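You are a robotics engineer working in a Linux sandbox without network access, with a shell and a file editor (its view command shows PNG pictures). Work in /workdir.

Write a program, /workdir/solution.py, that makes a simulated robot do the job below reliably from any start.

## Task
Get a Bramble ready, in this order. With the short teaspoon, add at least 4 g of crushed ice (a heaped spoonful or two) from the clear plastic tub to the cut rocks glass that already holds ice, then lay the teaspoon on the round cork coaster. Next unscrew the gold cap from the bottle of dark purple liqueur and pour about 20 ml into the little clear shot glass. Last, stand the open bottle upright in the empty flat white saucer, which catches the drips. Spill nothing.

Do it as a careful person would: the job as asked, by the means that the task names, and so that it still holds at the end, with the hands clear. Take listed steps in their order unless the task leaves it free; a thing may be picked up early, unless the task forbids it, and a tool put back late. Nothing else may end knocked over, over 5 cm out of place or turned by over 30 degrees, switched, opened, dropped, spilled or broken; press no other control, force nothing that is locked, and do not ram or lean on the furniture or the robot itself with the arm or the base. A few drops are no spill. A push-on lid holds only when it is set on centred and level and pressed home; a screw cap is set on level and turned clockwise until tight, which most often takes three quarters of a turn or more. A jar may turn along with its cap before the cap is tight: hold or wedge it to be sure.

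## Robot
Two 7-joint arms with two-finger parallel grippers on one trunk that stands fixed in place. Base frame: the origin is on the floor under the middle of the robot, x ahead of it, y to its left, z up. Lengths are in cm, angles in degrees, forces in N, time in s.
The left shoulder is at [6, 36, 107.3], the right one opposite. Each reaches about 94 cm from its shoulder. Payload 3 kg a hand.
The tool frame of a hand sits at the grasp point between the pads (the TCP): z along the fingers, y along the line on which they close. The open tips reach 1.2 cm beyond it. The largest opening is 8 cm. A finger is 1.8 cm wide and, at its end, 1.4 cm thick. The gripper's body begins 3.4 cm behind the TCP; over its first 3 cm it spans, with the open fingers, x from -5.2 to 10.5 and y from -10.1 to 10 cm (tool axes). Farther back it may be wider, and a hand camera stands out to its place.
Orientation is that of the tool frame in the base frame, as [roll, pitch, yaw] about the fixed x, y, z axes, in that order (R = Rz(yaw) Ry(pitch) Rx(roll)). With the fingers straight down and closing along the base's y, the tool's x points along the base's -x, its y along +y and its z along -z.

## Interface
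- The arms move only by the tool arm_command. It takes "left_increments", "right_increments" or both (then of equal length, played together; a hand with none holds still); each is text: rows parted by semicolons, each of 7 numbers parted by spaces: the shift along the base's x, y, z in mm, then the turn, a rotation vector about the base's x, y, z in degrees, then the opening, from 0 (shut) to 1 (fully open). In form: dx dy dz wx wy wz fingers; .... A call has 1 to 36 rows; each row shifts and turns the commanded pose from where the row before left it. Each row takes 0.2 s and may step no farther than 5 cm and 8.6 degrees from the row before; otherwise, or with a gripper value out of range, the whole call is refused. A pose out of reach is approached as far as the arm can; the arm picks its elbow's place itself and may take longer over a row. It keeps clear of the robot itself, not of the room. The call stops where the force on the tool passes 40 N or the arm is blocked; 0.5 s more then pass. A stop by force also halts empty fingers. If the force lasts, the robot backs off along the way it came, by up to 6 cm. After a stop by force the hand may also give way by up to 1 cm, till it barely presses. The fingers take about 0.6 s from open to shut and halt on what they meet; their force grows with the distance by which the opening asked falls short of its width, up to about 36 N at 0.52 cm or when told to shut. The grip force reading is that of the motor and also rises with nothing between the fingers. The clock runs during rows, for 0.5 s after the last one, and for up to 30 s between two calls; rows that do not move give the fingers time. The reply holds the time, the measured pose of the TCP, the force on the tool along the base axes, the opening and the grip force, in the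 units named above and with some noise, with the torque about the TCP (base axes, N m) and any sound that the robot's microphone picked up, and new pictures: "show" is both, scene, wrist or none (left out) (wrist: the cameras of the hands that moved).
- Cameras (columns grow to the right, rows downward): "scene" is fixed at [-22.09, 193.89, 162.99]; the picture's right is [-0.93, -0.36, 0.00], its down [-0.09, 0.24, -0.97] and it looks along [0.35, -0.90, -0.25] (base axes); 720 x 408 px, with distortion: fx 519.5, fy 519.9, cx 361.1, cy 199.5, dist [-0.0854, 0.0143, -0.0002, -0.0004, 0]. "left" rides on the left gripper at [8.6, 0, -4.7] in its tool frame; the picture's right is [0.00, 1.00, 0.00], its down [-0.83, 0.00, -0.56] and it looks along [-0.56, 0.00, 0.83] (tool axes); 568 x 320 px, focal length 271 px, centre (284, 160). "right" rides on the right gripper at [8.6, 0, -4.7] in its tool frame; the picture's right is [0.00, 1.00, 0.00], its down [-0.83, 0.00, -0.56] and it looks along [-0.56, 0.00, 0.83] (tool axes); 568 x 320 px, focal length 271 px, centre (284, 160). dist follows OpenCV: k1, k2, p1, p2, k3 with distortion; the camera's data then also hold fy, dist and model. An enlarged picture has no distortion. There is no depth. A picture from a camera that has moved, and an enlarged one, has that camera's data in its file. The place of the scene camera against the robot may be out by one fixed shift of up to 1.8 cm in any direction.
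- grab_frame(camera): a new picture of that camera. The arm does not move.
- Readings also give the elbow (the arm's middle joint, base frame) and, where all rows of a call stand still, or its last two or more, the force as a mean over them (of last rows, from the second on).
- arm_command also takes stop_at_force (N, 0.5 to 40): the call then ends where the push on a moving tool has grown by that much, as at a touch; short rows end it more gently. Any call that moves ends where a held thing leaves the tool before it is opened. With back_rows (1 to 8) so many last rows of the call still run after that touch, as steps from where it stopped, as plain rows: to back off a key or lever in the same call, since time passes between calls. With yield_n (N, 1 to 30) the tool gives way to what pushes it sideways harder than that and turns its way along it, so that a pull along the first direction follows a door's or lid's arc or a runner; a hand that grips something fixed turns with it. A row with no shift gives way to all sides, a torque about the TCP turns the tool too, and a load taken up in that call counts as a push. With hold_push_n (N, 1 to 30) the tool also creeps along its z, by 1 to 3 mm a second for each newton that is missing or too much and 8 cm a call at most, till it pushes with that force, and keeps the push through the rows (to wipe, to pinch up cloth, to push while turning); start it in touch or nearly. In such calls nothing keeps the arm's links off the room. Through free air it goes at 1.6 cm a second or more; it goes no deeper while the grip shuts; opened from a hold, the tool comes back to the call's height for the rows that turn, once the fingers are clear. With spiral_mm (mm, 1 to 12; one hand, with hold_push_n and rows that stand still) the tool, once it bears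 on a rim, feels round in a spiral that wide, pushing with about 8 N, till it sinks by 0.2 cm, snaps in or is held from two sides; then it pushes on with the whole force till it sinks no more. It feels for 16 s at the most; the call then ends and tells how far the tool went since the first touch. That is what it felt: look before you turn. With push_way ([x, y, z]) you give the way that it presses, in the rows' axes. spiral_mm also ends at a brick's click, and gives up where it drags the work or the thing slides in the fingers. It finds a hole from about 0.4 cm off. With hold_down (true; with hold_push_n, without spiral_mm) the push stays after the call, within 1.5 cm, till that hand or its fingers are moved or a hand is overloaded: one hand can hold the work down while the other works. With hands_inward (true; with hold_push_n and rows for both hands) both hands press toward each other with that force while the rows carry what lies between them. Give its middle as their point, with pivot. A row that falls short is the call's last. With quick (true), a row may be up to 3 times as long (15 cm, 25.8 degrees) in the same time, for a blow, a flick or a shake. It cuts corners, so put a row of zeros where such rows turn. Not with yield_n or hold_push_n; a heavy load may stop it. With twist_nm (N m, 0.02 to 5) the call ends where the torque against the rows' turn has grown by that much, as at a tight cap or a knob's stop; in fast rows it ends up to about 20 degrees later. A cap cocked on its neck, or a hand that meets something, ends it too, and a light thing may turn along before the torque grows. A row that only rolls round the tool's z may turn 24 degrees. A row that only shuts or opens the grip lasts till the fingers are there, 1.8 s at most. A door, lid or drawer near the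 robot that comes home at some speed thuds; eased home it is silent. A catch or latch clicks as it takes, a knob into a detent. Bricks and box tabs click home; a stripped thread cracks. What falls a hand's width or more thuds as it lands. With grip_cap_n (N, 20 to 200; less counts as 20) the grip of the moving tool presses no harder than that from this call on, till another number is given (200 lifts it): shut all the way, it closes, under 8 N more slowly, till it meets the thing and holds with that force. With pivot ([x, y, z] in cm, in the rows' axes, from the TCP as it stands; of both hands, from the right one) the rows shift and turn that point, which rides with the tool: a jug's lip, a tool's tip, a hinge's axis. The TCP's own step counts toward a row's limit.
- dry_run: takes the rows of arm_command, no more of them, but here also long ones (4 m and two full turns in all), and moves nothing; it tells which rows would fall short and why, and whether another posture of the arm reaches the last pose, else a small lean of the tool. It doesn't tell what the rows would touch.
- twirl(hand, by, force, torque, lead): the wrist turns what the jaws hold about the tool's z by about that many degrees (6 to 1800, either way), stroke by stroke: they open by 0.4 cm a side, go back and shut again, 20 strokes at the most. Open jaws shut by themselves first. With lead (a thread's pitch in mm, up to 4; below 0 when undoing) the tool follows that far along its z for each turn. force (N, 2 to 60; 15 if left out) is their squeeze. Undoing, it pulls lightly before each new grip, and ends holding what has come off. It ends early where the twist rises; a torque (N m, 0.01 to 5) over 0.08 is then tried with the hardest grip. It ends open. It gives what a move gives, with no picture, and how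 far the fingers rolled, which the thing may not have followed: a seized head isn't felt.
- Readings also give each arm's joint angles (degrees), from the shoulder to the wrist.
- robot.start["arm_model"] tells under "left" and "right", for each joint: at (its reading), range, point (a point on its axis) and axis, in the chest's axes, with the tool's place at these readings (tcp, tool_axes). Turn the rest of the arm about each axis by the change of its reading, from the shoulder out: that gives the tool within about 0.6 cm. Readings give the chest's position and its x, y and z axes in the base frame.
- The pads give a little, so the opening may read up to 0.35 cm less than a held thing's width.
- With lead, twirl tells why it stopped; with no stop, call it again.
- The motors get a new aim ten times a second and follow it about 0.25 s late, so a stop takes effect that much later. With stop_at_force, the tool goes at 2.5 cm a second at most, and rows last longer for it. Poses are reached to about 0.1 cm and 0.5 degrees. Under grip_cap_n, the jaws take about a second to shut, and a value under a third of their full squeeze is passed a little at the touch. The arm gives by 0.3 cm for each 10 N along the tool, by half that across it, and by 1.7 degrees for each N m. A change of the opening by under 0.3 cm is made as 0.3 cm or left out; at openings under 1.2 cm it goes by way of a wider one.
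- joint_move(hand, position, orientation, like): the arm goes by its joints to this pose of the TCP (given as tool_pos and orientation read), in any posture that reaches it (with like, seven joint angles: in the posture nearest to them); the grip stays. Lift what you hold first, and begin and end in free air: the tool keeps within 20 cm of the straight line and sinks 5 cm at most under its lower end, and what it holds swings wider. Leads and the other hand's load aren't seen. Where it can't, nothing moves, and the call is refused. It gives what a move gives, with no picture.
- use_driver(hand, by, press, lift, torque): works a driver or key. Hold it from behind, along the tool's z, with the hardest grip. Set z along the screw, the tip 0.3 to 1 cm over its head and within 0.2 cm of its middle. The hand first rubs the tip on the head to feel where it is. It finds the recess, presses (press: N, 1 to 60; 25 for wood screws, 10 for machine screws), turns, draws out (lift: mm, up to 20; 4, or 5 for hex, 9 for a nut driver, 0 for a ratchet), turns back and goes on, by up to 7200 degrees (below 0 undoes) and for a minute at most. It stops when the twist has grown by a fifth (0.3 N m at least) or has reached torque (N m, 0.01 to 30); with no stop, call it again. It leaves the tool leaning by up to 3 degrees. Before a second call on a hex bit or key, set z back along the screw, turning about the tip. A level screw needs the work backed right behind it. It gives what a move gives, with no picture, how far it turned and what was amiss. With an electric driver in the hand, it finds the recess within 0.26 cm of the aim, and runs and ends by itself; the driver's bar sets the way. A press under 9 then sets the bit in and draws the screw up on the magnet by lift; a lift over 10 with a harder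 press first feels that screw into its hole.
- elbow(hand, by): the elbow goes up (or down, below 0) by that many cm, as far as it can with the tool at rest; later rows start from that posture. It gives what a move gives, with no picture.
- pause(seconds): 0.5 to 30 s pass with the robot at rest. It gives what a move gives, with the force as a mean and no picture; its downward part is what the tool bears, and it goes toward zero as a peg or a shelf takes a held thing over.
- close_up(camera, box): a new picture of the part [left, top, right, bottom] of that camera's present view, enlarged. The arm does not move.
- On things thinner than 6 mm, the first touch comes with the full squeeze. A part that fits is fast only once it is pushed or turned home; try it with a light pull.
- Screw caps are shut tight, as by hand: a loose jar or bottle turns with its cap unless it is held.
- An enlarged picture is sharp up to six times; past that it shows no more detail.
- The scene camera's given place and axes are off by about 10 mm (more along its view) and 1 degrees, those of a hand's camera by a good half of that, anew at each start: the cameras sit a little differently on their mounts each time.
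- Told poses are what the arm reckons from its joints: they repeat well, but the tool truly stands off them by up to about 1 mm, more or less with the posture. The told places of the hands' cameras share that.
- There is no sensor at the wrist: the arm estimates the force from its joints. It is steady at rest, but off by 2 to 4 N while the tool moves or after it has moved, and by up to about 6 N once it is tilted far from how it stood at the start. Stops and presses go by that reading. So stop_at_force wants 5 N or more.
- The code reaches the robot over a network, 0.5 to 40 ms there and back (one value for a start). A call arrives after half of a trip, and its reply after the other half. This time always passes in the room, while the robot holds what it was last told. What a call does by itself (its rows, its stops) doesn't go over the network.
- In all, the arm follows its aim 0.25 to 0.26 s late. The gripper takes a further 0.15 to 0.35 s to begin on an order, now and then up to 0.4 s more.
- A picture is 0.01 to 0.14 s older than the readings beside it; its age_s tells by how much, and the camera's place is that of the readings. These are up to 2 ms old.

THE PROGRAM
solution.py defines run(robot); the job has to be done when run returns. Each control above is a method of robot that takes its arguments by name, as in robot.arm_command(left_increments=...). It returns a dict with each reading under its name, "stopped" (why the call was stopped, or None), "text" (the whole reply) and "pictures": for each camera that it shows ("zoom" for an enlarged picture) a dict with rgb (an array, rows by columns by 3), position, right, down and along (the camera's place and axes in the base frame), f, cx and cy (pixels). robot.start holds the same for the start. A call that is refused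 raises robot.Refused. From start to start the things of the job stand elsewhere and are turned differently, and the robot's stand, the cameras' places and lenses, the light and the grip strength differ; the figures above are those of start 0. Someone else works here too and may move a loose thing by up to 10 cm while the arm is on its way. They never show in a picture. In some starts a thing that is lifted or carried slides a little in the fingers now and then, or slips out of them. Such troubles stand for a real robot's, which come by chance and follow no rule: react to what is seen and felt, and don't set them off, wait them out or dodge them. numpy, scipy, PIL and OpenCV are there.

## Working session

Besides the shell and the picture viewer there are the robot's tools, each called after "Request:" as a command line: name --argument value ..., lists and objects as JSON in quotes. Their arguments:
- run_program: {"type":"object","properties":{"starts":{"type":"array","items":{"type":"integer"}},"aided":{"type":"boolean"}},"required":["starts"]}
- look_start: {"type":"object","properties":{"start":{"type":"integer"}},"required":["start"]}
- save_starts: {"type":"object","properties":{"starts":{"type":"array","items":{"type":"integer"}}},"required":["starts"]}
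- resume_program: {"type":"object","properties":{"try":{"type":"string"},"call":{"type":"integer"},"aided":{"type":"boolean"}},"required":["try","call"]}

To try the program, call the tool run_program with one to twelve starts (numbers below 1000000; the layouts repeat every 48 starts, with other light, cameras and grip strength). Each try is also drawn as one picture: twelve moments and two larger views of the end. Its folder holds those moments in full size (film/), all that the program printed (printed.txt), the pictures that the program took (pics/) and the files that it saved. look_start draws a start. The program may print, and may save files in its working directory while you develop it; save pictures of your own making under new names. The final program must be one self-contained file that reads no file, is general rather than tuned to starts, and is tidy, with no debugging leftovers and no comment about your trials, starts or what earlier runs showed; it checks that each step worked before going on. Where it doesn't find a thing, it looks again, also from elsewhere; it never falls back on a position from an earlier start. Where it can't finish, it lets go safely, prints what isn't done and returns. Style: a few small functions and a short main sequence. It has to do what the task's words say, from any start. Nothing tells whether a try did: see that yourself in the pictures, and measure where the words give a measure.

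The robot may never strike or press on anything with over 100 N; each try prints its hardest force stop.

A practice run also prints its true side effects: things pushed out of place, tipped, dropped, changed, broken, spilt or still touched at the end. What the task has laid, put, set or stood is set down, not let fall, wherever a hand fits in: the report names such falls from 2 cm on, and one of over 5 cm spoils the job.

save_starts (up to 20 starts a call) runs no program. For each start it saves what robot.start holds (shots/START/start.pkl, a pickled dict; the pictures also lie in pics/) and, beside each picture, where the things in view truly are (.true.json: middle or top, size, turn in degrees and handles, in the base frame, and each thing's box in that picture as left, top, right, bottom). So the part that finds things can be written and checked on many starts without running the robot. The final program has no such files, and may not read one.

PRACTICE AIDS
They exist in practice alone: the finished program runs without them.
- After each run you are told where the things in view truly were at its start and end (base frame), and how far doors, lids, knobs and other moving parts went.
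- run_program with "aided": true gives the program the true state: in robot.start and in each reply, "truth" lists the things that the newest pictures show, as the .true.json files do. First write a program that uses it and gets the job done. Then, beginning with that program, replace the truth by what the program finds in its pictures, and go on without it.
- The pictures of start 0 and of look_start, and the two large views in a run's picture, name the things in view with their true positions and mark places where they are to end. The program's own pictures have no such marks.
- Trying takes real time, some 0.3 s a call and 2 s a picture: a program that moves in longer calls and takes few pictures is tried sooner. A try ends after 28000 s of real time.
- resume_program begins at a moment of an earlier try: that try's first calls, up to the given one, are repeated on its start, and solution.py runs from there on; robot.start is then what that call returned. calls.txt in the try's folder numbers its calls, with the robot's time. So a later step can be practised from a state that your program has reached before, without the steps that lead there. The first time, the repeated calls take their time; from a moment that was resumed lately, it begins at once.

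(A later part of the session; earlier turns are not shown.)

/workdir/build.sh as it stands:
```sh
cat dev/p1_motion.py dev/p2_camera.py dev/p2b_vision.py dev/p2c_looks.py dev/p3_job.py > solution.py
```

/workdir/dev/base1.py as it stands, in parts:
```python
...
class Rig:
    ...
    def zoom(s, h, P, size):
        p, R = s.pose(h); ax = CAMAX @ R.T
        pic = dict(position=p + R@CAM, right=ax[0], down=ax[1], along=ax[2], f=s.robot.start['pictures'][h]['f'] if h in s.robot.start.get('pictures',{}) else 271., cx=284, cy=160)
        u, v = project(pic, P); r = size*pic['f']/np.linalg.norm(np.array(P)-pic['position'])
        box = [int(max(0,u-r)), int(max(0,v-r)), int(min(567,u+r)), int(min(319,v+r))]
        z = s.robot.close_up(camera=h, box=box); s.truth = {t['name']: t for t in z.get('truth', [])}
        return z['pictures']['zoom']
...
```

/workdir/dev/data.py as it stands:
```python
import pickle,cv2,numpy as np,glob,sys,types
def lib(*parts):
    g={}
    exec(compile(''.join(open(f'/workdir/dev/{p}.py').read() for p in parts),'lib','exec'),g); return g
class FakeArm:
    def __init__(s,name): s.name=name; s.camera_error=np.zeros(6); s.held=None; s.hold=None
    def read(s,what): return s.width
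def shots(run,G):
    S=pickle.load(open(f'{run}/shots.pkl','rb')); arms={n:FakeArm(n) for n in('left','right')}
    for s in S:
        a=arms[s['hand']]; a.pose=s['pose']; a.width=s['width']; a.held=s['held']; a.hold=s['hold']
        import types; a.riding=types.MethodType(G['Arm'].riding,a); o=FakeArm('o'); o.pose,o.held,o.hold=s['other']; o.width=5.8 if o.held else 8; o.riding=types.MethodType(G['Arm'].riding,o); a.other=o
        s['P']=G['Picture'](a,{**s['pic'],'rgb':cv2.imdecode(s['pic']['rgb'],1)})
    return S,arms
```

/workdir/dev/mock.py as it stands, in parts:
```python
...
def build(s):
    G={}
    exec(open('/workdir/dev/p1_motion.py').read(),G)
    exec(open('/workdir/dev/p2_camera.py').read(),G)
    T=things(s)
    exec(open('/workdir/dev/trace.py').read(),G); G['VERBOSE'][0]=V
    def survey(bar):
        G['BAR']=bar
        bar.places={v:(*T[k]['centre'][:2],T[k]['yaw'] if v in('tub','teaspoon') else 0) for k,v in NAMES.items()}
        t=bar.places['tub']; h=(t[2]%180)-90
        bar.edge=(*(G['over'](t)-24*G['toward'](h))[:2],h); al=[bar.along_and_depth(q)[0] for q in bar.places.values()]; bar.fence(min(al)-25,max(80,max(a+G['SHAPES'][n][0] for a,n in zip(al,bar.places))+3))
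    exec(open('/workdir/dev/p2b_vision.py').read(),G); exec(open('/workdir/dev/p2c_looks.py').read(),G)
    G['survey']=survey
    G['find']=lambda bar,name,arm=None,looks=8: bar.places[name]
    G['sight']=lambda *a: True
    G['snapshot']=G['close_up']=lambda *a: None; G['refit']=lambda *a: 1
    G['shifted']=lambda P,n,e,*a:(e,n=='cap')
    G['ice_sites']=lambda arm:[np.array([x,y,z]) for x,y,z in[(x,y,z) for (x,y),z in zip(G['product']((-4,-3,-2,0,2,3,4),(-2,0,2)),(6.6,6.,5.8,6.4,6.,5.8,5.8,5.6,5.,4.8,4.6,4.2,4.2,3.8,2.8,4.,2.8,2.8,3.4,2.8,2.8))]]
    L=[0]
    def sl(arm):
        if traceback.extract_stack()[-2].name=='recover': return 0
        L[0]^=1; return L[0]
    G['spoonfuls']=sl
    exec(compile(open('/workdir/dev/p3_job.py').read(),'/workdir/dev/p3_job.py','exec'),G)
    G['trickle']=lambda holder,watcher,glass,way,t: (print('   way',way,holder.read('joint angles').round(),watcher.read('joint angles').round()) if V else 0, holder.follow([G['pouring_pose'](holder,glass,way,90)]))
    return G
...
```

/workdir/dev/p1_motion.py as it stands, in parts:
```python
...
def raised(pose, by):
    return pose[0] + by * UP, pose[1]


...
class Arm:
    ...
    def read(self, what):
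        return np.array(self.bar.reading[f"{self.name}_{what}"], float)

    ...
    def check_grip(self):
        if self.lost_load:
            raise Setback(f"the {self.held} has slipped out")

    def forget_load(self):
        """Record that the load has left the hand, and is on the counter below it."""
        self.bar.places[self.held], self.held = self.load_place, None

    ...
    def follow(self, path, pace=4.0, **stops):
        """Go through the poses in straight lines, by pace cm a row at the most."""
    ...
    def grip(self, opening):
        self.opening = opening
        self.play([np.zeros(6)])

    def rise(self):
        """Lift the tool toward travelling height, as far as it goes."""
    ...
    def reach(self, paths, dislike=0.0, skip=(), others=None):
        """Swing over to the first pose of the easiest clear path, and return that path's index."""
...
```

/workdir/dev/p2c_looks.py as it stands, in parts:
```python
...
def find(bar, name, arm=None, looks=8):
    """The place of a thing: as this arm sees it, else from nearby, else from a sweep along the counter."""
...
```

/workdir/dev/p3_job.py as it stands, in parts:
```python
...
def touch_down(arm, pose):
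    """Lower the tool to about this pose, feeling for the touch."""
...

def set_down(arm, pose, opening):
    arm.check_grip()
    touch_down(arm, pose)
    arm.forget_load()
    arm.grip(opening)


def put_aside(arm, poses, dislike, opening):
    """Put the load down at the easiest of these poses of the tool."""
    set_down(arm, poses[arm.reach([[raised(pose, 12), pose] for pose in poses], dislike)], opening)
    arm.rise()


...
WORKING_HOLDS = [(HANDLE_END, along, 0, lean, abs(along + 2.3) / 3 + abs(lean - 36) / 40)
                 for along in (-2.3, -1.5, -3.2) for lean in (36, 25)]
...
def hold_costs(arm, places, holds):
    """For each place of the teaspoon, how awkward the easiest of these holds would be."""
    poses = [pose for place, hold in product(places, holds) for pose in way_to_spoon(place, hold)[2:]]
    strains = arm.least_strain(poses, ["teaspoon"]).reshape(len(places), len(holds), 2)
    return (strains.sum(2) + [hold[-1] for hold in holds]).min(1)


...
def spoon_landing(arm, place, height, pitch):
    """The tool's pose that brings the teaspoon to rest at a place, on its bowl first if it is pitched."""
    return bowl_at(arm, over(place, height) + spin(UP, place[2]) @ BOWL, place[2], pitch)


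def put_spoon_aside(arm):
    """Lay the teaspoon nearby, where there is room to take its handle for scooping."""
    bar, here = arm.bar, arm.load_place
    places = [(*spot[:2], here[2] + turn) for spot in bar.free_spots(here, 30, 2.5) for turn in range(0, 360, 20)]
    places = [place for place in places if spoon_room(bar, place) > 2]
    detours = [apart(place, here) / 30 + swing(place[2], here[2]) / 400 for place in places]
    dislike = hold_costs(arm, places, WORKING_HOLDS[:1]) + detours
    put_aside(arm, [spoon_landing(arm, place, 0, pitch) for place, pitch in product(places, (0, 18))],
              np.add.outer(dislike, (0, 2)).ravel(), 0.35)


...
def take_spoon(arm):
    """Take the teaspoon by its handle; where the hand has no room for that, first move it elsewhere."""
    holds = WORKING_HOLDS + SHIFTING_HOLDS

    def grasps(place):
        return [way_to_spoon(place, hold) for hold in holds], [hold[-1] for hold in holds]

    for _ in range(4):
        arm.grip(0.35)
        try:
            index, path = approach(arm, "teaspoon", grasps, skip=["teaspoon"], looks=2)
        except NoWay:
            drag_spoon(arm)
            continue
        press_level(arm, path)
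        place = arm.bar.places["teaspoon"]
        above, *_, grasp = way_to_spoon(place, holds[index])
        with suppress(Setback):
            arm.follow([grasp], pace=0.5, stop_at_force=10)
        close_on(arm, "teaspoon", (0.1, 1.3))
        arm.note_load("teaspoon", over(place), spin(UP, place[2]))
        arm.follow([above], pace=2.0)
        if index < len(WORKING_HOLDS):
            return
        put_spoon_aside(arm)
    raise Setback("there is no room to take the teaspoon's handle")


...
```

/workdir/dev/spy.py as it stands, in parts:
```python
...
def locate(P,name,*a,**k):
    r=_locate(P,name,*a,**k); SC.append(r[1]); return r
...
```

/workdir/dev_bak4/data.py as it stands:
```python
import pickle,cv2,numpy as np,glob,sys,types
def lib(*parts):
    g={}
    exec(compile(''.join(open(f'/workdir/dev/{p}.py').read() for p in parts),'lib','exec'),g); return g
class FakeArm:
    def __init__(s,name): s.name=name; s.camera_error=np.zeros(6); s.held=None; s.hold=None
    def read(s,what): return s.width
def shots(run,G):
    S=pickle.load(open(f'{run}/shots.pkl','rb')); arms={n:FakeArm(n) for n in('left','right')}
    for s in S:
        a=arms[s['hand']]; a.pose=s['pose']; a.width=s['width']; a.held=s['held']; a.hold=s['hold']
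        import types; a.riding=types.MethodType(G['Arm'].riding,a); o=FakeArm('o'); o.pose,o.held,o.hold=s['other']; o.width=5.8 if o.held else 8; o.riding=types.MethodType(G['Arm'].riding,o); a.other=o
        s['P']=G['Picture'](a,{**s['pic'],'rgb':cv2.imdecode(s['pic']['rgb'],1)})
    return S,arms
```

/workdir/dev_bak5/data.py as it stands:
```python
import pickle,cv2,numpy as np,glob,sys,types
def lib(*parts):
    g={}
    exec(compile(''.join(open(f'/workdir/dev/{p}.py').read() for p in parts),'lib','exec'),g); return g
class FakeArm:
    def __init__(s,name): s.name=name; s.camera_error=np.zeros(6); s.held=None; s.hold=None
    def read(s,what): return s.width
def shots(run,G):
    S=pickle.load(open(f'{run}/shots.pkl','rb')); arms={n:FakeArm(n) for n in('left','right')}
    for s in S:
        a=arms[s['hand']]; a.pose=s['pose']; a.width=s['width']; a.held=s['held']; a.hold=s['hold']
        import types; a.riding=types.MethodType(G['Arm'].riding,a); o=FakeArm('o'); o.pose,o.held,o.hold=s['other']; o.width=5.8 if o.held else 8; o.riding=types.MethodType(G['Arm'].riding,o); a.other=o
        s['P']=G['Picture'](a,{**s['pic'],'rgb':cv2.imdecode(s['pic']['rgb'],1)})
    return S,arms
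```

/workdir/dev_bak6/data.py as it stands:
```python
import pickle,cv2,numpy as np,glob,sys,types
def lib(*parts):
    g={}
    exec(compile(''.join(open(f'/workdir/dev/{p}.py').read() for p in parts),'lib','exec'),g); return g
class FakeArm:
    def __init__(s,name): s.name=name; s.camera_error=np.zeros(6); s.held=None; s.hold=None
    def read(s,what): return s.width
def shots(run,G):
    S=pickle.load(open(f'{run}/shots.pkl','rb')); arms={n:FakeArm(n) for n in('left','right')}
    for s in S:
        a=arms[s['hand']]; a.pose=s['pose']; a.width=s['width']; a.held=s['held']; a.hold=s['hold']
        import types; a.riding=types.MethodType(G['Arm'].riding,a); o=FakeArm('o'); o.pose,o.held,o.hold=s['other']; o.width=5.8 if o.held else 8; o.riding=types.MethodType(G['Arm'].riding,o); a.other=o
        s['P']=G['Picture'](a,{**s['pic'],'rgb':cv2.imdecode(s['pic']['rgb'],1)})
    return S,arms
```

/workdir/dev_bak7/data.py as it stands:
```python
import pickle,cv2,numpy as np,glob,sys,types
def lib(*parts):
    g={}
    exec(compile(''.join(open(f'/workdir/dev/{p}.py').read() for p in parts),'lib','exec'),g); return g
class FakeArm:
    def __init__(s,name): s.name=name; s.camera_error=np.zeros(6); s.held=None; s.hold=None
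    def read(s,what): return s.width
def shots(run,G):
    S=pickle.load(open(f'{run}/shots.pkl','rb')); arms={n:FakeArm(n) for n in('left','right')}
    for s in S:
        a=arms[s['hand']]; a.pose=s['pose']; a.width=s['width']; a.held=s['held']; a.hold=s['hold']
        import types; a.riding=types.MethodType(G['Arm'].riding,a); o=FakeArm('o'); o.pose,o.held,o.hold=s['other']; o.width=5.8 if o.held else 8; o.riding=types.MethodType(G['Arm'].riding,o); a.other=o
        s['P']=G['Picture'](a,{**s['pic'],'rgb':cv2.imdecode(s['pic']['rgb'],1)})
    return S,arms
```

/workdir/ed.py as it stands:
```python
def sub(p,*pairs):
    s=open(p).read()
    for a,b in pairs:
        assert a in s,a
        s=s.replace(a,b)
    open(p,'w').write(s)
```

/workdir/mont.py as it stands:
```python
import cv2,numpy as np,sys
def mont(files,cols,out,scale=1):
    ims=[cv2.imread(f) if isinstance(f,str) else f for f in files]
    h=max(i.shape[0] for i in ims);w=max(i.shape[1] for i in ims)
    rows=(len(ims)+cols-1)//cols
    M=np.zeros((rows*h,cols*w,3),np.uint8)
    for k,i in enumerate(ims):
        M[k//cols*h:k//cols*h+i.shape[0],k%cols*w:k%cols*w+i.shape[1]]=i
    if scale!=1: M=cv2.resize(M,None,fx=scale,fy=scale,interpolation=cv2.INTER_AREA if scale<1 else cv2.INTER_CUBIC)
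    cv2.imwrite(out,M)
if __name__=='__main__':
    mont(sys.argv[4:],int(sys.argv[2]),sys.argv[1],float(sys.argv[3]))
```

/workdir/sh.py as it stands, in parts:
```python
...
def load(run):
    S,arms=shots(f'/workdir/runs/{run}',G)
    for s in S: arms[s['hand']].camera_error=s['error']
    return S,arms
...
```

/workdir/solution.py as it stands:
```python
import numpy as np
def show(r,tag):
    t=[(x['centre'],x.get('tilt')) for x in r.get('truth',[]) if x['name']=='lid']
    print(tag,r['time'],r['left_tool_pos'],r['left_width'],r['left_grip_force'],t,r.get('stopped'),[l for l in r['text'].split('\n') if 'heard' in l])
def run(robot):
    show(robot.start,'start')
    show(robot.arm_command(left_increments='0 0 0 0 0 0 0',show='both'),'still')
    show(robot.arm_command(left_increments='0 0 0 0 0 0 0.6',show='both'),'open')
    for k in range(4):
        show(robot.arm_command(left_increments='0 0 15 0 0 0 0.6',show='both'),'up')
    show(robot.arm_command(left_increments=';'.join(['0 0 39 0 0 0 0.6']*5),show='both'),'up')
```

View /workdir/v/a.png

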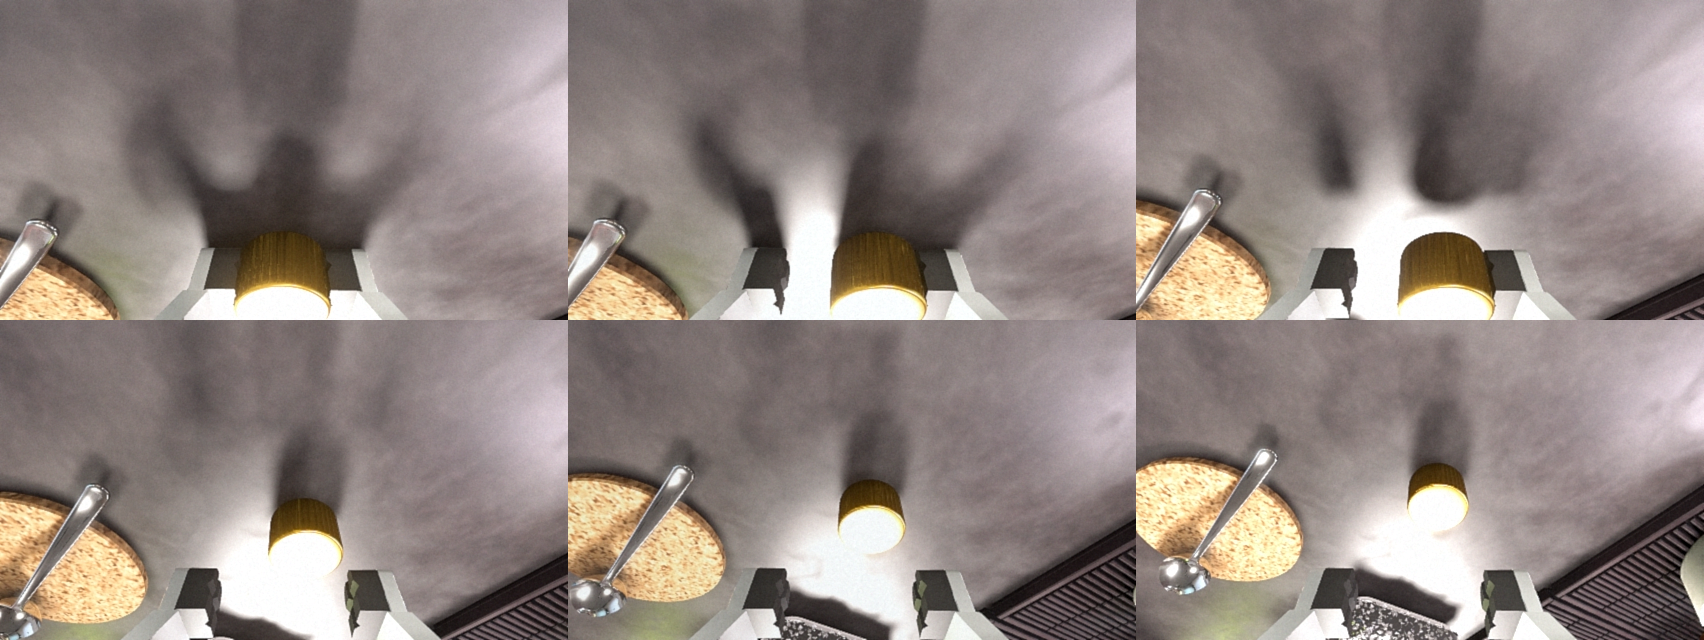

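```bash
cd /workdir && cat > t93.py <<'E'
import json,glob
from sh import *
S,arms=load('044_start75'); s=[x for x in S if x['hand']=='left'][-1]; P0=s['P']
import copy
for f in sorted(glob.glob('/workdir/runs/045_start75/pics/*left.png')):
    d=json.load(open(f[:-4]+'.json')); d=d.get('camera',d)
    P=copy.copy(P0); P.rgb=cv2.imread(f)[:,:,::-1].copy(); P.focal=d['f']; P.middle=np.array([d['cx'],d['cy']])
    P.told=np.array(d['position']),np.array([d['right'],d['down'],d['along']]); P.tool=P.told[1].T@CAMERA_AXES; P.in_front=np.zeros((0,4))
    print(f[-12:],P.told[0],*[np.round(x,2) for x in locate([P],'cap',(66.05,38.26,0),(2,1.5))],*[np.round(x,2) for x in locate([P],'cap',(66.05,38.26,0),(12,12),share=.9)])
E
python3 t93.py
```

```text
281_left.png [61.49 45.51 96.03] [66.12 38.26  0.  ] 0.72 [66.12 38.26  0.  ] 0.64
282_left.png [61.48 45.53 95.99] [66.92 38.53  0.  ] 0.78 [66.85 38.73  0.  ] 0.7
283_left.png [61.46 45.51 97.39] [67.85 36.53  0.  ] 0.52 [67.92 36.46  0.  ] 0.53
284_left.png [61.49 45.51 98.95] [66.85 38.79  0.  ] 0.72 [66.85 38.79  0.  ] 0.72
285_left.png [ 61.47  45.52 100.37] [66.78 38.86  0.  ] 0.76 [66.78 38.86  0.  ] 0.76
286_left.png [ 61.48  45.51 101.9 ] [66.85 38.79  0.  ] 0.74 [66.85 38.79  0.  ] 0.74
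287_left.png [ 61.43  45.49 121.48] [66.92 38.86  0.  ] 0.9 [66.92 38.86  0.  ] 0.9
```

```bash
cd /workdir && python3 - <<'E'
from ed import sub
sub('dev/p3_job.py',
('''def set_down(arm, pose, opening):
    arm.check_grip()
    touch_down(arm, pose)
    arm.forget_load()
    arm.grip(opening)


def put_aside(arm, poses, dislike, opening):
    """Put the load down at the easiest of these poses of the tool."""
    set_down(arm, poses[arm.reach([[raised(pose, 12), pose] for pose in poses], dislike)], opening)
    arm.rise()
''','''def set_down(arm, pose, opening):
    """Lower the load till it touches, let go, and draw back slowly, as a light thing may cling to a pad."""
    arm.check_grip()
    touch_down(arm, pose)
    arm.forget_load()
    arm.grip(opening)
    arm.follow([raised(arm.pose, 1.8)], pace=0.15)
'''),
('''    dislike = hold_costs(arm, places, WORKING_HOLDS[:1]) + detours
    put_aside(arm, [spoon_landing(arm, place, 0, pitch) for place, pitch in product(places, (0, 18))],
              np.add.outer(dislike, (0, 2)).ravel(), 0.35)
''','''    dislike = np.add.outer(hold_costs(arm, places, WORKING_HOLDS[:1]) + detours, (0, 2)).ravel()
    poses = [spoon_landing(arm, place, 0, pitch) for place, pitch in product(places, (0, 18))]
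    set_down(arm, poses[arm.reach([[raised(pose, 12), pose] for pose in poses], dislike)], 0.35)
    arm.rise()
'''),
('''    except NoWay:
        put_aside(arm, poses, dislike, 0.6)
    else:
        set_down(arm, poses[index], 0.6)
''','''    except NoWay:
        index = arm.reach([[raised(pose, 12), pose] for pose in poses], dislike)
    set_down(arm, poses[index], 0.6)
    arm.follow([raised(arm.pose, 3)], pace=1.0)
    find(bar, "cap", arm, looks=1)
'''))
E
grep -n "put_aside" dev/*.py; export OMP_NUM_THREADS=1 OPENBLAS_NUM_THREADS=1; python3 dev/mock.py 8 16 20 & python3 dev/mock.py 33 32 27; wait; for r in 81 83; do grep -B4 -A6 "  short" runs/044_start$r/log.txt | cut -c1-220; done
```

```text
33 ok 277 cpu 29 []
8 ok 301 cpu 37 ['Setback: the left arm has no clear way.']
32 ok 278 cpu 25 []
16 ok 273 cpu 22 []
27 ok 238 cpu 12 []
20 ok 239 cpu 12 []
  plan park left 0/3 end [ 40.4  60.1 132. ] q [-24. -22.  -8. 104.  -3.  97.   3.] ease [33.9 42.7 57.7 69.8  4.4] cpu 0.1
  plan plan_pour right 118/336 end [ 58.1 -17.1 101.1] q [ 23.   4.  -0. 123. -15.  52.  92.] ease [ 1.2  4.7 53.9 27.   4.6] cpu 0.9
  plan plan_pour left 24/126 end [ 60.    2.6 102.4] q [  13.   30.    8.   88.   39.   87. -125.] ease [ 1.7  7.8  7.5 59.6  3.4] cpu 1.0
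  plan look_at left 24/143 end [ 50.7  -4.5 113.6] q [ 34.  12.  10.  92.  -4.  83. -15.] ease [14.4 26.7  7.  55.3  2.9] cpu 1.1
  short ['pour', 'find', 'look_at', 'reach'] [0.1 0.  5.9] [ 33.1  13.   11.4  82.3  -4.4  91.6 -15.5] call 214
time: 333.2
left_tool_pos: [50.78, -4.51, 119.46]
left_orientation: [180.0, -7.0, 120.0]
left_contact_force: [1.4, 0.4, 0.1]
left_ft_torque: [0.05, 0.12, 0.07]
left_width: 4.84
  plan park left 0/3 end [ 40.4  60.1 132. ] q [-24. -22.  -8. 104.  -3.  97.   3.] ease [35.2 42.7 45.3 69.8  4.4] cpu 0.1
  plan plan_pour right 118/336 end [ 64.8 -14.6 100.9] q [ 34.  16. -12. 108. -11.  55.  88.] ease [ 1.2  4.7 40.8 17.8  3.8] cpu 0.8
  plan plan_pour left 16/126 end [ 66.6   5.3 102.4] q [  11.   42.    6.   68.   37.   96. -123.] ease [ 1.8  7.8  7.7 48.   2.7] cpu 1.1
  plan look_at left 27/158 end [ 57.3  -1.8 113.6] q [ 34.  19.   3.  82.  -4.  85. -22.] ease [14.7 26.7  7.2 50.9  2.7] cpu 0.9
  short ['pour', 'find', 'look_at', 'reach'] [-0.5  0.2  2.1] [ 34.5  18.    3.5  80.5  -3.7  88.1 -22. ] call 252
time: 392.8
left_tool_pos: [56.84, -1.55, 115.69]
left_orientation: [-179.9, -7.1, 119.8]
left_contact_force: [1.4, -0.5, -0.2]
left_ft_torque: [-0.02, 0.19, 0.03]
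left_width: 4.76
```

```bash
cd /workdir && bash build.sh && cp solution.py final_v2.py && awk 'length>120' solution.py | wc -l && wc -l solution.py && grep -n -i "truth\|pickle\|open(\|debug\|start [0-9]\|trial" solution.py; python3 - <<'E'
import ast,re
src=open('/workdir/solution.py').read(); T=ast.parse(src)
names=set()
for n in ast.walk(T):
    if isinstance(n,(ast.FunctionDef,ast.ClassDef)): names.add(n.name)
for n in T.body:
    if isinstance(n,ast.Assign):
        for t in ast.walk(n.targets[0]):
            if isinstance(t,ast.Name): names.add(t.id)
    if isinstance(n,(ast.Import,ast.ImportFrom)):
        for a in n.names: names.add(a.asname or a.name)
print([n for n in names if len(re.findall(r'\b'+n+r'\b',src))<2])
for f in ast.walk(T):
    if isinstance(f,ast.FunctionDef):
        st={x.id for x in ast.walk(f) if isinstance(x,ast.Name) and isinstance(x.ctx,ast.Store)}|{a.arg for a in f.args.args}
        ld={x.id for x in ast.walk(f) if isinstance(x,ast.Name) and isinstance(x.ctx,ast.Load)}
        if st-ld-{'_','self'}: print(f.name,st-ld)
E
```

```text
0
1518 solution.py
['run']
```

Request:
run_program --starts '[44,45,46,47,85,86,87,88,89,90,91,96]'

```text
start 44: the program ran to its end; ended at 401 s after 305 calls; force stops 0; side effects: none; picture: runs/046_start44/film.png
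truly, at the start (base frame, cm): teaspoon middle [55.1, 20.8, 90.7], turned 76.0 degrees; ice tub middle [72.0, 25.0, 94.3], turned 90.0 degrees; cut rocks glass middle [70.0, 2.7, 94.8], turned -144.0 degrees; spare coaster middle [57.6, 40.3, 90.3], turned -30.0 degrees; blackberry liqueur bottle middle [53.1, -15.6, 101.1], turned -11.0 degrees; shot glass middle [61.8, -9.7, 93.0], turned 26.0 degrees; lemon slice dish middle [64.0, -38.1, 90.9], turned -112.0 degrees; lid middle [53.1, -15.6, 111.6], turned -11.0 degrees
truly, at the end (base frame, cm): teaspoon middle [57.8, 40.8, 91.2], turned -100.0 degrees; ice tub middle [72.0, 25.0, 94.3], turned 90.0 degrees; cut rocks glass middle [70.0, 2.7, 94.8], turned -144.0 degrees; spare coaster middle [57.6, 40.3, 90.3], turned -30.0 degrees; blackberry liqueur bottle middle [64.0, -38.0, 101.6], turned -60.0 degrees; shot glass middle [61.8, -9.7, 93.0], turned 26.0 degrees; lemon slice dish middle [64.0, -38.1, 90.9], turned -112.0 degrees; lemon half middle [58.0, -75.0, 94.0], turned 140.0 degrees
truly, parts that move: top bar drawer unit drawer slides from 0 (shut) to 475 (open) mm: 0 at the start, 0 to 0 on the way, 0 at the end
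Done: the ice is in, and 18 ml are poured.

start 45: the program ran to its end; ended at 408 s after 314 calls; force stops 0; side effects: none; picture: runs/046_start45/film.png
truly, at the start (base frame, cm): teaspoon middle [53.4, 24.8, 90.7], turned 98.0 degrees; ice tub middle [72.0, 25.0, 94.3], turned 90.0 degrees; cut rocks glass middle [64.3, 4.0, 94.8], turned 67.0 degrees; spare coaster middle [57.8, 42.1, 90.3], turned 83.0 degrees; blackberry liqueur bottle middle [73.1, -15.2, 101.1], turned 169.0 degrees; shot glass middle [56.5, -7.5, 93.0], turned 160.0 degrees; lemon slice dish middle [63.5, -33.1, 90.9], turned -94.0 degrees; lid middle [73.1, -15.2, 111.6], turned 169.0 degrees
truly, at the end (base frame, cm): teaspoon middle [57.8, 42.7, 91.2], turned -80.0 degrees; ice tub middle [72.0, 25.0, 94.3], turned 90.0 degrees; cut rocks glass middle [64.3, 4.0, 94.8], turned 67.0 degrees; spare coaster middle [57.8, 42.1, 90.3], turned 83.0 degrees; blackberry liqueur bottle middle [63.3, -32.7, 101.6], turned 167.0 degrees; shot glass middle [56.5, -7.5, 93.0], turned 160.0 degrees; lemon slice dish middle [63.5, -33.1, 90.9], turned -93.0 degrees; lemon half middle [58.0, -75.0, 94.0], turned 140.0 degrees
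Done: the ice is in, and 18 ml are poured.

start 46: the program ran to its end; ended at 443 s after 361 calls; force stops 0; side effects: none; picture: runs/046_start46/film.png
truly, at the start (base frame, cm): teaspoon middle [54.0, 19.4, 90.7], turned -91.0 degrees; ice tub middle [72.0, 25.0, 94.3], turned 90.0 degrees; cut rocks glass middle [71.0, -0.2, 94.8], turned 160.0 degrees; spare coaster middle [58.0, 41.7, 90.3], turned -15.0 degrees; blackberry liqueur bottle middle [70.2, -12.9, 101.1], turned 155.0 degrees; shot glass middle [60.5, -10.7, 93.0], turned 70.0 degrees; lemon slice dish middle [62.2, -44.4, 90.9], turned 126.0 degrees; lid middle [70.2, -12.9, 111.6], turned 155.0 degrees
truly, at the end (base frame, cm): teaspoon middle [58.5, 42.5, 91.2], turned -121.0 degrees; ice tub middle [72.0, 25.0, 94.3], turned 90.0 degrees; cut rocks glass middle [71.0, -0.2, 94.8], turned 160.0 degrees; spare coaster middle [58.0, 41.6, 90.3], turned -15.0 degrees; blackberry liqueur bottle middle [62.3, -44.1, 101.6], turned 90.0 degrees; shot glass middle [60.5, -10.7, 93.0], turned 70.0 degrees; lemon slice dish middle [62.2, -44.4, 90.9], turned 126.0 degrees; lemon half middle [58.0, -75.0, 94.0], turned 140.0 degrees
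truly, parts that move: top bar drawer unit drawer slides from 0 (shut) to 475 (open) mm: 0 at the start, 0 to 0 on the way, 0 at the end
Setback: the left arm did not get there: stopped in row 4 (left hand): the held thing left the tool; the commanded pose is now the measured one.
Done: the ice is in, and 20 ml are poured.

start 47: the program ran to its end; ended at 407 s after 310 calls; force stops 0; side effects: none; picture: runs/046_start47/film.png
truly, at the start (base frame, cm): teaspoon middle [57.9, 17.7, 90.7], turned 112.0 degrees; ice tub middle [77.0, 25.0, 94.3], turned 90.0 degrees; cut rocks glass middle [75.7, 4.6, 94.8], turned 160.0 degrees; spare coaster middle [70.5, 42.0, 90.3], turned -65.0 degrees; blackberry liqueur bottle middle [76.2, -21.5, 101.1], turned 71.0 degrees; shot glass middle [65.9, -7.2, 93.0], turned -37.0 degrees; lemon slice dish middle [74.5, -37.9, 90.9], turned -176.0 degrees; lid middle [76.2, -21.5, 111.6], turned 71.0 degrees
truly, at the end (base frame, cm): teaspoon middle [70.4, 42.6, 91.2], turned -80.0 degrees; ice tub middle [77.0, 25.0, 94.3], turned 90.0 degrees; cut rocks glass middle [75.7, 4.6, 94.8], turned 160.0 degrees; spare coaster middle [70.5, 42.0, 90.3], turned -65.0 degrees; blackberry liqueur bottle middle [74.5, -37.4, 101.6], turned 21.0 degrees; shot glass middle [65.9, -7.2, 93.0], turned -37.0 degrees; lemon slice dish middle [74.5, -37.9, 90.9], turned -176.0 degrees
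truly, parts that move: top bar drawer unit drawer slides from 0 (shut) to 475 (open) mm: 0 at the start, 0 to 0 on the way, 0 at the end
Done: the ice is in, and 18 ml are poured.

start 85: the program ran to its end; ended at 489 s after 355 calls; force stops 0; side effects: none; picture: runs/046_start85/film.png
truly, at the start (base frame, cm): teaspoon middle [61.7, 21.7, 90.7], turned -155.0 degrees; ice tub middle [77.0, 25.0, 94.3], turned 90.0 degrees; cut rocks glass middle [76.3, 8.4, 94.8], turned 58.0 degrees; spare coaster middle [69.7, 43.4, 90.3], turned 122.0 degrees; blackberry liqueur bottle middle [72.9, -13.0, 101.1], turned -130.0 degrees; shot glass middle [63.3, 1.9, 93.0], turned -147.0 degrees; lemon slice dish middle [73.4, -31.3, 90.9], turned -74.0 degrees; lid middle [72.9, -13.0, 111.6], turned -130.0 degrees
truly, at the end (base frame, cm): teaspoon middle [69.8, 44.2, 91.2], turned -100.0 degrees; ice tub middle [77.0, 25.0, 94.3], turned 90.0 degrees; cut rocks glass middle [76.3, 8.4, 94.8], turned 58.0 degrees; spare coaster middle [69.7, 43.3, 90.3], turned 122.0 degrees; blackberry liqueur bottle middle [73.3, -31.2, 101.6], turned -165.0 degrees; shot glass middle [63.3, 1.9, 93.0], turned -147.0 degrees; lemon slice dish middle [73.4, -31.3, 90.9], turned -74.0 degrees
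truly, parts that move: right glass cupboard door turns from 0 (shut) to 108 (open) degrees: 0 at the start, 0 to 0 on the way, 0 at the end; top bar drawer unit drawer slides from 0 (shut) to 475 (open) mm: 0 at the start, 0 to 0 on the way, 0 at the end
Done: the ice is in, and 21 ml are poured.

start 86: the program ran to its end; ended at 440 s after 327 calls; force stops 0; side effects: none; picture: runs/046_start86/film.png
truly, at the start (base frame, cm): teaspoon middle [54.8, 19.4, 90.7], turned -169.0 degrees; ice tub middle [72.0, 20.0, 94.3], turned 90.0 degrees; cut rocks glass middle [64.7, 1.5, 94.8], turned 166.0 degrees; spare coaster middle [60.0, 39.7, 90.3], turned 164.0 degrees; blackberry liqueur bottle middle [53.4, -21.5, 101.1], turned -17.0 degrees; shot glass middle [62.6, -10.3, 93.0], turned -141.0 degrees; lemon slice dish middle [67.2, -33.5, 90.9], turned 94.0 degrees; lid middle [53.4, -21.5, 111.6], turned -17.0 degrees
truly, at the end (base frame, cm): teaspoon middle [60.0, 40.4, 91.2], turned -79.0 degrees; ice tub middle [72.0, 20.0, 94.3], turned 90.0 degrees; cut rocks glass middle [64.7, 1.5, 94.8], turned 166.0 degrees; spare coaster middle [60.1, 39.7, 90.3], turned 164.0 degrees; blackberry liqueur bottle middle [67.1, -33.2, 101.6], turned -21.0 degrees; shot glass middle [62.6, -10.3, 93.0], turned -141.0 degrees; lemon slice dish middle [67.2, -33.5, 90.9], turned 94.0 degrees
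truly, parts that move: top bar drawer unit drawer slides from 0 (shut) to 475 (open) mm: 0 at the start, 0 to 0 on the way, 0 at the end
Done: the ice is in, and 18 ml are poured.

start 87: the program ran to its end; ended at 402 s after 319 calls; force stops 0; side effects: none; picture: runs/046_start87/film.png
truly, at the start (base frame, cm): teaspoon middle [57.5, 19.1, 90.7], turned -90.0 degrees; ice tub middle [72.0, 25.0, 94.3], turned 90.0 degrees; cut rocks glass middle [73.4, 8.6, 94.8], turned 2.0 degrees; spare coaster middle [54.6, 39.5, 90.3], turned -152.0 degrees; blackberry liqueur bottle middle [54.0, -10.5, 101.1], turned 146.0 degrees; shot glass middle [59.7, 1.9, 93.0], turned -92.0 degrees; lemon slice dish middle [67.2, -34.7, 90.9], turned -119.0 degrees; lid middle [54.0, -10.5, 111.6], turned 146.0 degrees
truly, at the end (base frame, cm): teaspoon middle [54.6, 40.5, 91.2], turned -81.0 degrees; ice tub middle [72.0, 25.0, 94.3], turned 90.0 degrees; cut rocks glass middle [73.4, 8.6, 94.8], turned 2.0 degrees; spare coaster middle [54.6, 39.5, 90.3], turned -152.0 degrees; blackberry liqueur bottle middle [66.7, -34.5, 101.6], turned 82.0 degrees; shot glass middle [59.7, 1.9, 93.0], turned -92.0 degrees; lemon slice dish middle [67.2, -34.7, 90.9], turned -119.0 degrees; lemon half middle [58.0, -75.0, 94.0], turned 140.0 degrees
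Done: the ice is in, and 20 ml are poured.

start 88: the program ran to its end; ended at 450 s after 345 calls; force stops 0; side effects: none; picture: runs/046_start88/film.png
truly, at the start (base frame, cm): teaspoon middle [56.8, 20.6, 90.7], turned -78.0 degrees; ice tub middle [77.0, 25.0, 94.3], turned 90.0 degrees; cut rocks glass middle [74.7, -2.7, 94.8], turned 113.0 degrees; spare coaster middle [67.7, 42.0, 90.3], turned 90.0 degrees; blackberry liqueur bottle middle [57.5, -13.1, 101.1], turned 109.0 degrees; shot glass middle [61.7, -4.3, 93.0], turned 51.0 degrees; lemon slice dish middle [65.3, -40.0, 90.9], turned -141.0 degrees; lid middle [57.5, -13.1, 111.6], turned 108.0 degrees
truly, at the end (base frame, cm): teaspoon middle [67.6, 43.1, 91.2], turned -80.0 degrees; ice tub middle [77.0, 25.0, 94.3], turned 90.0 degrees; cut rocks glass middle [74.7, -2.7, 94.8], turned 113.0 degrees; spare coaster middle [67.7, 41.9, 90.3], turned 90.0 degrees; blackberry liqueur bottle middle [65.8, -39.2, 101.6], turned 59.0 degrees; shot glass middle [61.7, -4.3, 93.0], turned 51.0 degrees; lemon slice dish middle [65.3, -40.0, 90.9], turned -141.0 degrees
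Setback: the right arm did not get there: stopped in row 6 (right hand): the held thing left the tool; the commanded pose is now the measured one.
Done: the ice is in, and 25 ml are poured.

start 89: the program ran to its end; ended at 474 s after 368 calls; force stops 0; side effects: none; picture: runs/046_start89/film.png
truly, at the start (base frame, cm): teaspoon middle [54.1, 18.1, 90.7], turned -107.0 degrees; ice tub middle [67.0, 25.0, 94.3], turned 90.0 degrees; cut rocks glass middle [67.1, 5.1, 94.8], turned 107.0 degrees; spare coaster middle [48.2, 33.3, 90.3], turned 11.0 degrees; blackberry liqueur bottle middle [48.1, 2.5, 101.1], turned 151.0 degrees; shot glass middle [57.0, -4.9, 93.0], turned 123.0 degrees; lemon slice dish middle [63.2, -35.3, 90.9], turned -80.0 degrees; lid middle [48.1, 2.5, 111.6], turned 151.0 degrees
truly, at the end (base frame, cm): teaspoon middle [48.4, 34.2, 91.2], turned -100.0 degrees; ice tub middle [67.0, 25.0, 94.3], turned 90.0 degrees; cut rocks glass middle [67.1, 5.1, 94.8], turned 106.0 degrees; spare coaster middle [48.2, 33.1, 90.3], turned 11.0 degrees; blackberry liqueur bottle middle [63.0, -34.9, 101.6], turned 172.0 degrees; shot glass middle [57.0, -4.9, 93.0], turned 123.0 degrees; lemon slice dish middle [63.2, -35.3, 90.9], turned -79.0 degrees; lemon half middle [53.0, -75.0, 94.0], turned 140.0 degrees; lemon half middle [59.0, -66.5, 94.0], turned -170.0 degrees
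Done: the ice is in, and 19 ml are poured.

start 90: the program ran to its end; ended at 458 s after 359 calls; force stops 0; side effects: none; picture: runs/046_start90/film.png
truly, at the start (base frame, cm): teaspoon middle [58.4, 19.1, 90.7], turned -110.0 degrees; ice tub middle [77.0, 25.0, 94.3], turned 90.0 degrees; cut rocks glass middle [70.9, 2.8, 94.8], turned -47.0 degrees; spare coaster middle [58.9, 34.3, 90.3], turned 64.0 degrees; blackberry liqueur bottle middle [72.8, -25.2, 101.1], turned -3.0 degrees; shot glass middle [68.8, -7.6, 93.0], turned -63.0 degrees; lemon slice dish middle [69.5, -44.8, 90.9], turned 112.0 degrees; lid middle [72.8, -25.2, 111.6], turned -3.0 degrees
truly, at the end (base frame, cm): teaspoon middle [59.0, 34.8, 91.2], turned -100.0 degrees; ice tub middle [77.0, 25.0, 94.3], turned 90.0 degrees; cut rocks glass middle [70.9, 2.8, 94.8], turned -47.0 degrees; spare coaster middle [58.9, 34.3, 90.3], turned 64.0 degrees; blackberry liqueur bottle middle [69.4, -44.7, 101.6], turned -50.0 degrees; shot glass middle [68.8, -7.6, 93.0], turned -63.0 degrees; lemon slice dish middle [69.5, -44.8, 90.9], turned 112.0 degrees
truly, parts that move: right glass cupboard door turns from 0 (shut) to 108 (open) degrees: 0 at the start, 0 to 0 on the way, 0 at the end; top bar drawer unit drawer slides from 0 (shut) to 475 (open) mm: 0 at the start, 0 to 0 on the way, 0 at the end
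Done: the ice is in, and 19 ml are poured.

start 91: the program ran to its end; ended at 404 s after 304 calls; force stops 0; side effects: none; picture: runs/046_start91/film.png
truly, at the start (base frame, cm): teaspoon middle [54.3, 21.4, 90.7], turned 17.0 degrees; ice tub middle [72.0, 20.0, 94.3], turned 90.0 degrees; cut rocks glass middle [70.8, -3.7, 94.8], turned -177.0 degrees; spare coaster middle [60.4, 39.5, 90.3], turned 101.0 degrees; blackberry liqueur bottle middle [74.7, -30.2, 101.1], turned -94.0 degrees; shot glass middle [62.1, -9.6, 93.0], turned -10.0 degrees; lemon slice dish middle [63.0, -47.8, 90.9], turned 81.0 degrees; lid middle [74.7, -30.2, 111.6], turned -94.0 degrees; steel shaker middle [89.5, -32.5, 99.8], turned 90.0 degrees; spirit measure middle [84.5, -22.5, 95.4], turned 90.0 degrees
truly, at the end (base frame, cm): teaspoon middle [60.3, 40.2, 91.2], turned -80.0 degrees; ice tub middle [72.0, 20.0, 94.3], turned 90.0 degrees; cut rocks glass middle [70.8, -3.7, 94.8], turned -177.0 degrees; spare coaster middle [60.4, 39.5, 90.3], turned 101.0 degrees; blackberry liqueur bottle middle [63.0, -47.4, 101.6], turned -113.0 degrees; shot glass middle [62.1, -9.6, 93.0], turned -10.0 degrees; lemon slice dish middle [63.0, -47.8, 90.9], turned 81.0 degrees
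truly, parts that move: right glass cupboard door turns from 0 (shut) to 108 (open) degrees: 0 at the start, 0 to 0 on the way, 0 at the end; top bar drawer unit drawer slides from 0 (shut) to 475 (open) mm: 0 at the start, 0 to 0 on the way, 0 at the end
Done: the ice is in, and 19 ml are poured.

start 96: the program ran to its end; ended at 420 s after 325 calls; force stops 0; side effects: none; picture: runs/046_start96/film.png
truly, at the start (base frame, cm): teaspoon middle [56.4, 19.3, 90.7], turned 16.0 degrees; ice tub middle [72.0, 25.0, 94.3], turned 90.0 degrees; cut rocks glass middle [71.7, 3.7, 94.8], turned -85.0 degrees; spare coaster middle [56.6, 33.9, 90.3], turned 150.0 degrees; blackberry liqueur bottle middle [73.4, -16.3, 101.1], turned -77.0 degrees; shot glass middle [61.2, -12.6, 93.0], turned 30.0 degrees; lemon slice dish middle [56.8, -30.1, 90.9], turned -125.0 degrees; lid middle [73.4, -16.3, 111.6], turned -77.0 degrees
truly, at the end (base frame, cm): teaspoon middle [56.5, 34.9, 91.2], turned -80.0 degrees; ice tub middle [72.0, 25.0, 94.3], turned 90.0 degrees; cut rocks glass middle [71.7, 3.7, 94.8], turned -85.0 degrees; spare coaster middle [56.6, 33.9, 90.3], turned 150.0 degrees; blackberry liqueur bottle middle [56.6, -29.8, 101.6], turned -31.0 degrees; shot glass middle [61.2, -12.6, 93.0], turned 30.0 degrees; lemon slice dish middle [56.8, -30.1, 90.9], turned -125.0 degrees; lemon half middle [58.0, -75.0, 94.0], turned 140.0 degrees
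Done: the ice is in, and 19 ml are poured.
```

```bash
cd /workdir && ls runs/046_start88/pics | grep -c zoom.png; tail -75 runs/046_start88/calls.txt | awk '{printf "%s:%s:%s ",$1,$2,$4}'; echo; python3 - <<'E'
import glob,cv2,numpy as np
from mont import mont
F=sorted(glob.glob('/workdir/runs/046_start88/pics/*zoom.png'))[-16:]
def L(f):
    im=cv2.imread(f); im=cv2.resize(im,(300,300)); cv2.putText(im,f[-12:-9],(3,14),0,.5,(0,255,0),1); return im
mont([L(f) for f in F],6,'v/a.png')
E
```

```text
44
271:387.8:close_up 272:388.7:arm_command 273:388.7:close_up 274:389.6:arm_command 275:389.7:close_up 276:390.6:arm_command 277:390.6:close_up 278:391.5:arm_command 279:391.5:close_up 280:392.4:arm_command 281:392.4:close_up 282:393.5:arm_command 283:393.5:close_up 284:394.4:arm_command 285:394.4:close_up 286:395.3:arm_command 287:395.3:close_up 288:396.3:arm_command 289:396.4:close_up 290:397.2:arm_command 291:397.3:close_up 292:398.2:arm_command 293:398.2:close_up 294:399.0:arm_command 295:399.0:close_up 296:399.7:arm_command 297:399.8:close_up 298:400.5:arm_command 299:400.5:close_up 300:401.3:arm_command 301:401.3:close_up 302:402.1:arm_command 303:402.1:close_up 304:402.8:arm_command 305:402.9:close_up 306:403.6:arm_command 307:403.6:close_up 308:404.4:arm_command 309:404.4:close_up 310:405.2:arm_command 311:405.2:close_up 312:405.9:arm_command 313:407.5:pause 314:407.5:close_up 315:408.6:arm_command 316:408.7:dry_run 317:410.7:arm_command 318:414.2:joint_move 319:414.2:dry_run 320:415.0:arm_command 321:418.0:arm_command 322:418.3:dry_run 323:422.4:arm_command 324:426.2:joint_move 325:426.2:dry_run 326:427.8:arm_command 327:427.8:grab_frame 328:429.4:arm_command 329:431.2:arm_command 330:432.5:arm_command 331:434.1:arm_command 332:435.2:arm_command 333:437.9:arm_command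 334:437.9:grab_frame 335:438.0:grab_frame 336:438.3:dry_run 337:440.1:arm_command 338:443.3:joint_move 339:443.4:dry_run 340:444.8:arm_command 341:444.9:dry_run 342:446.4:arm_command 343:449.5:joint_move 344:449.5:dry_run 345:450.2:arm_command 
```

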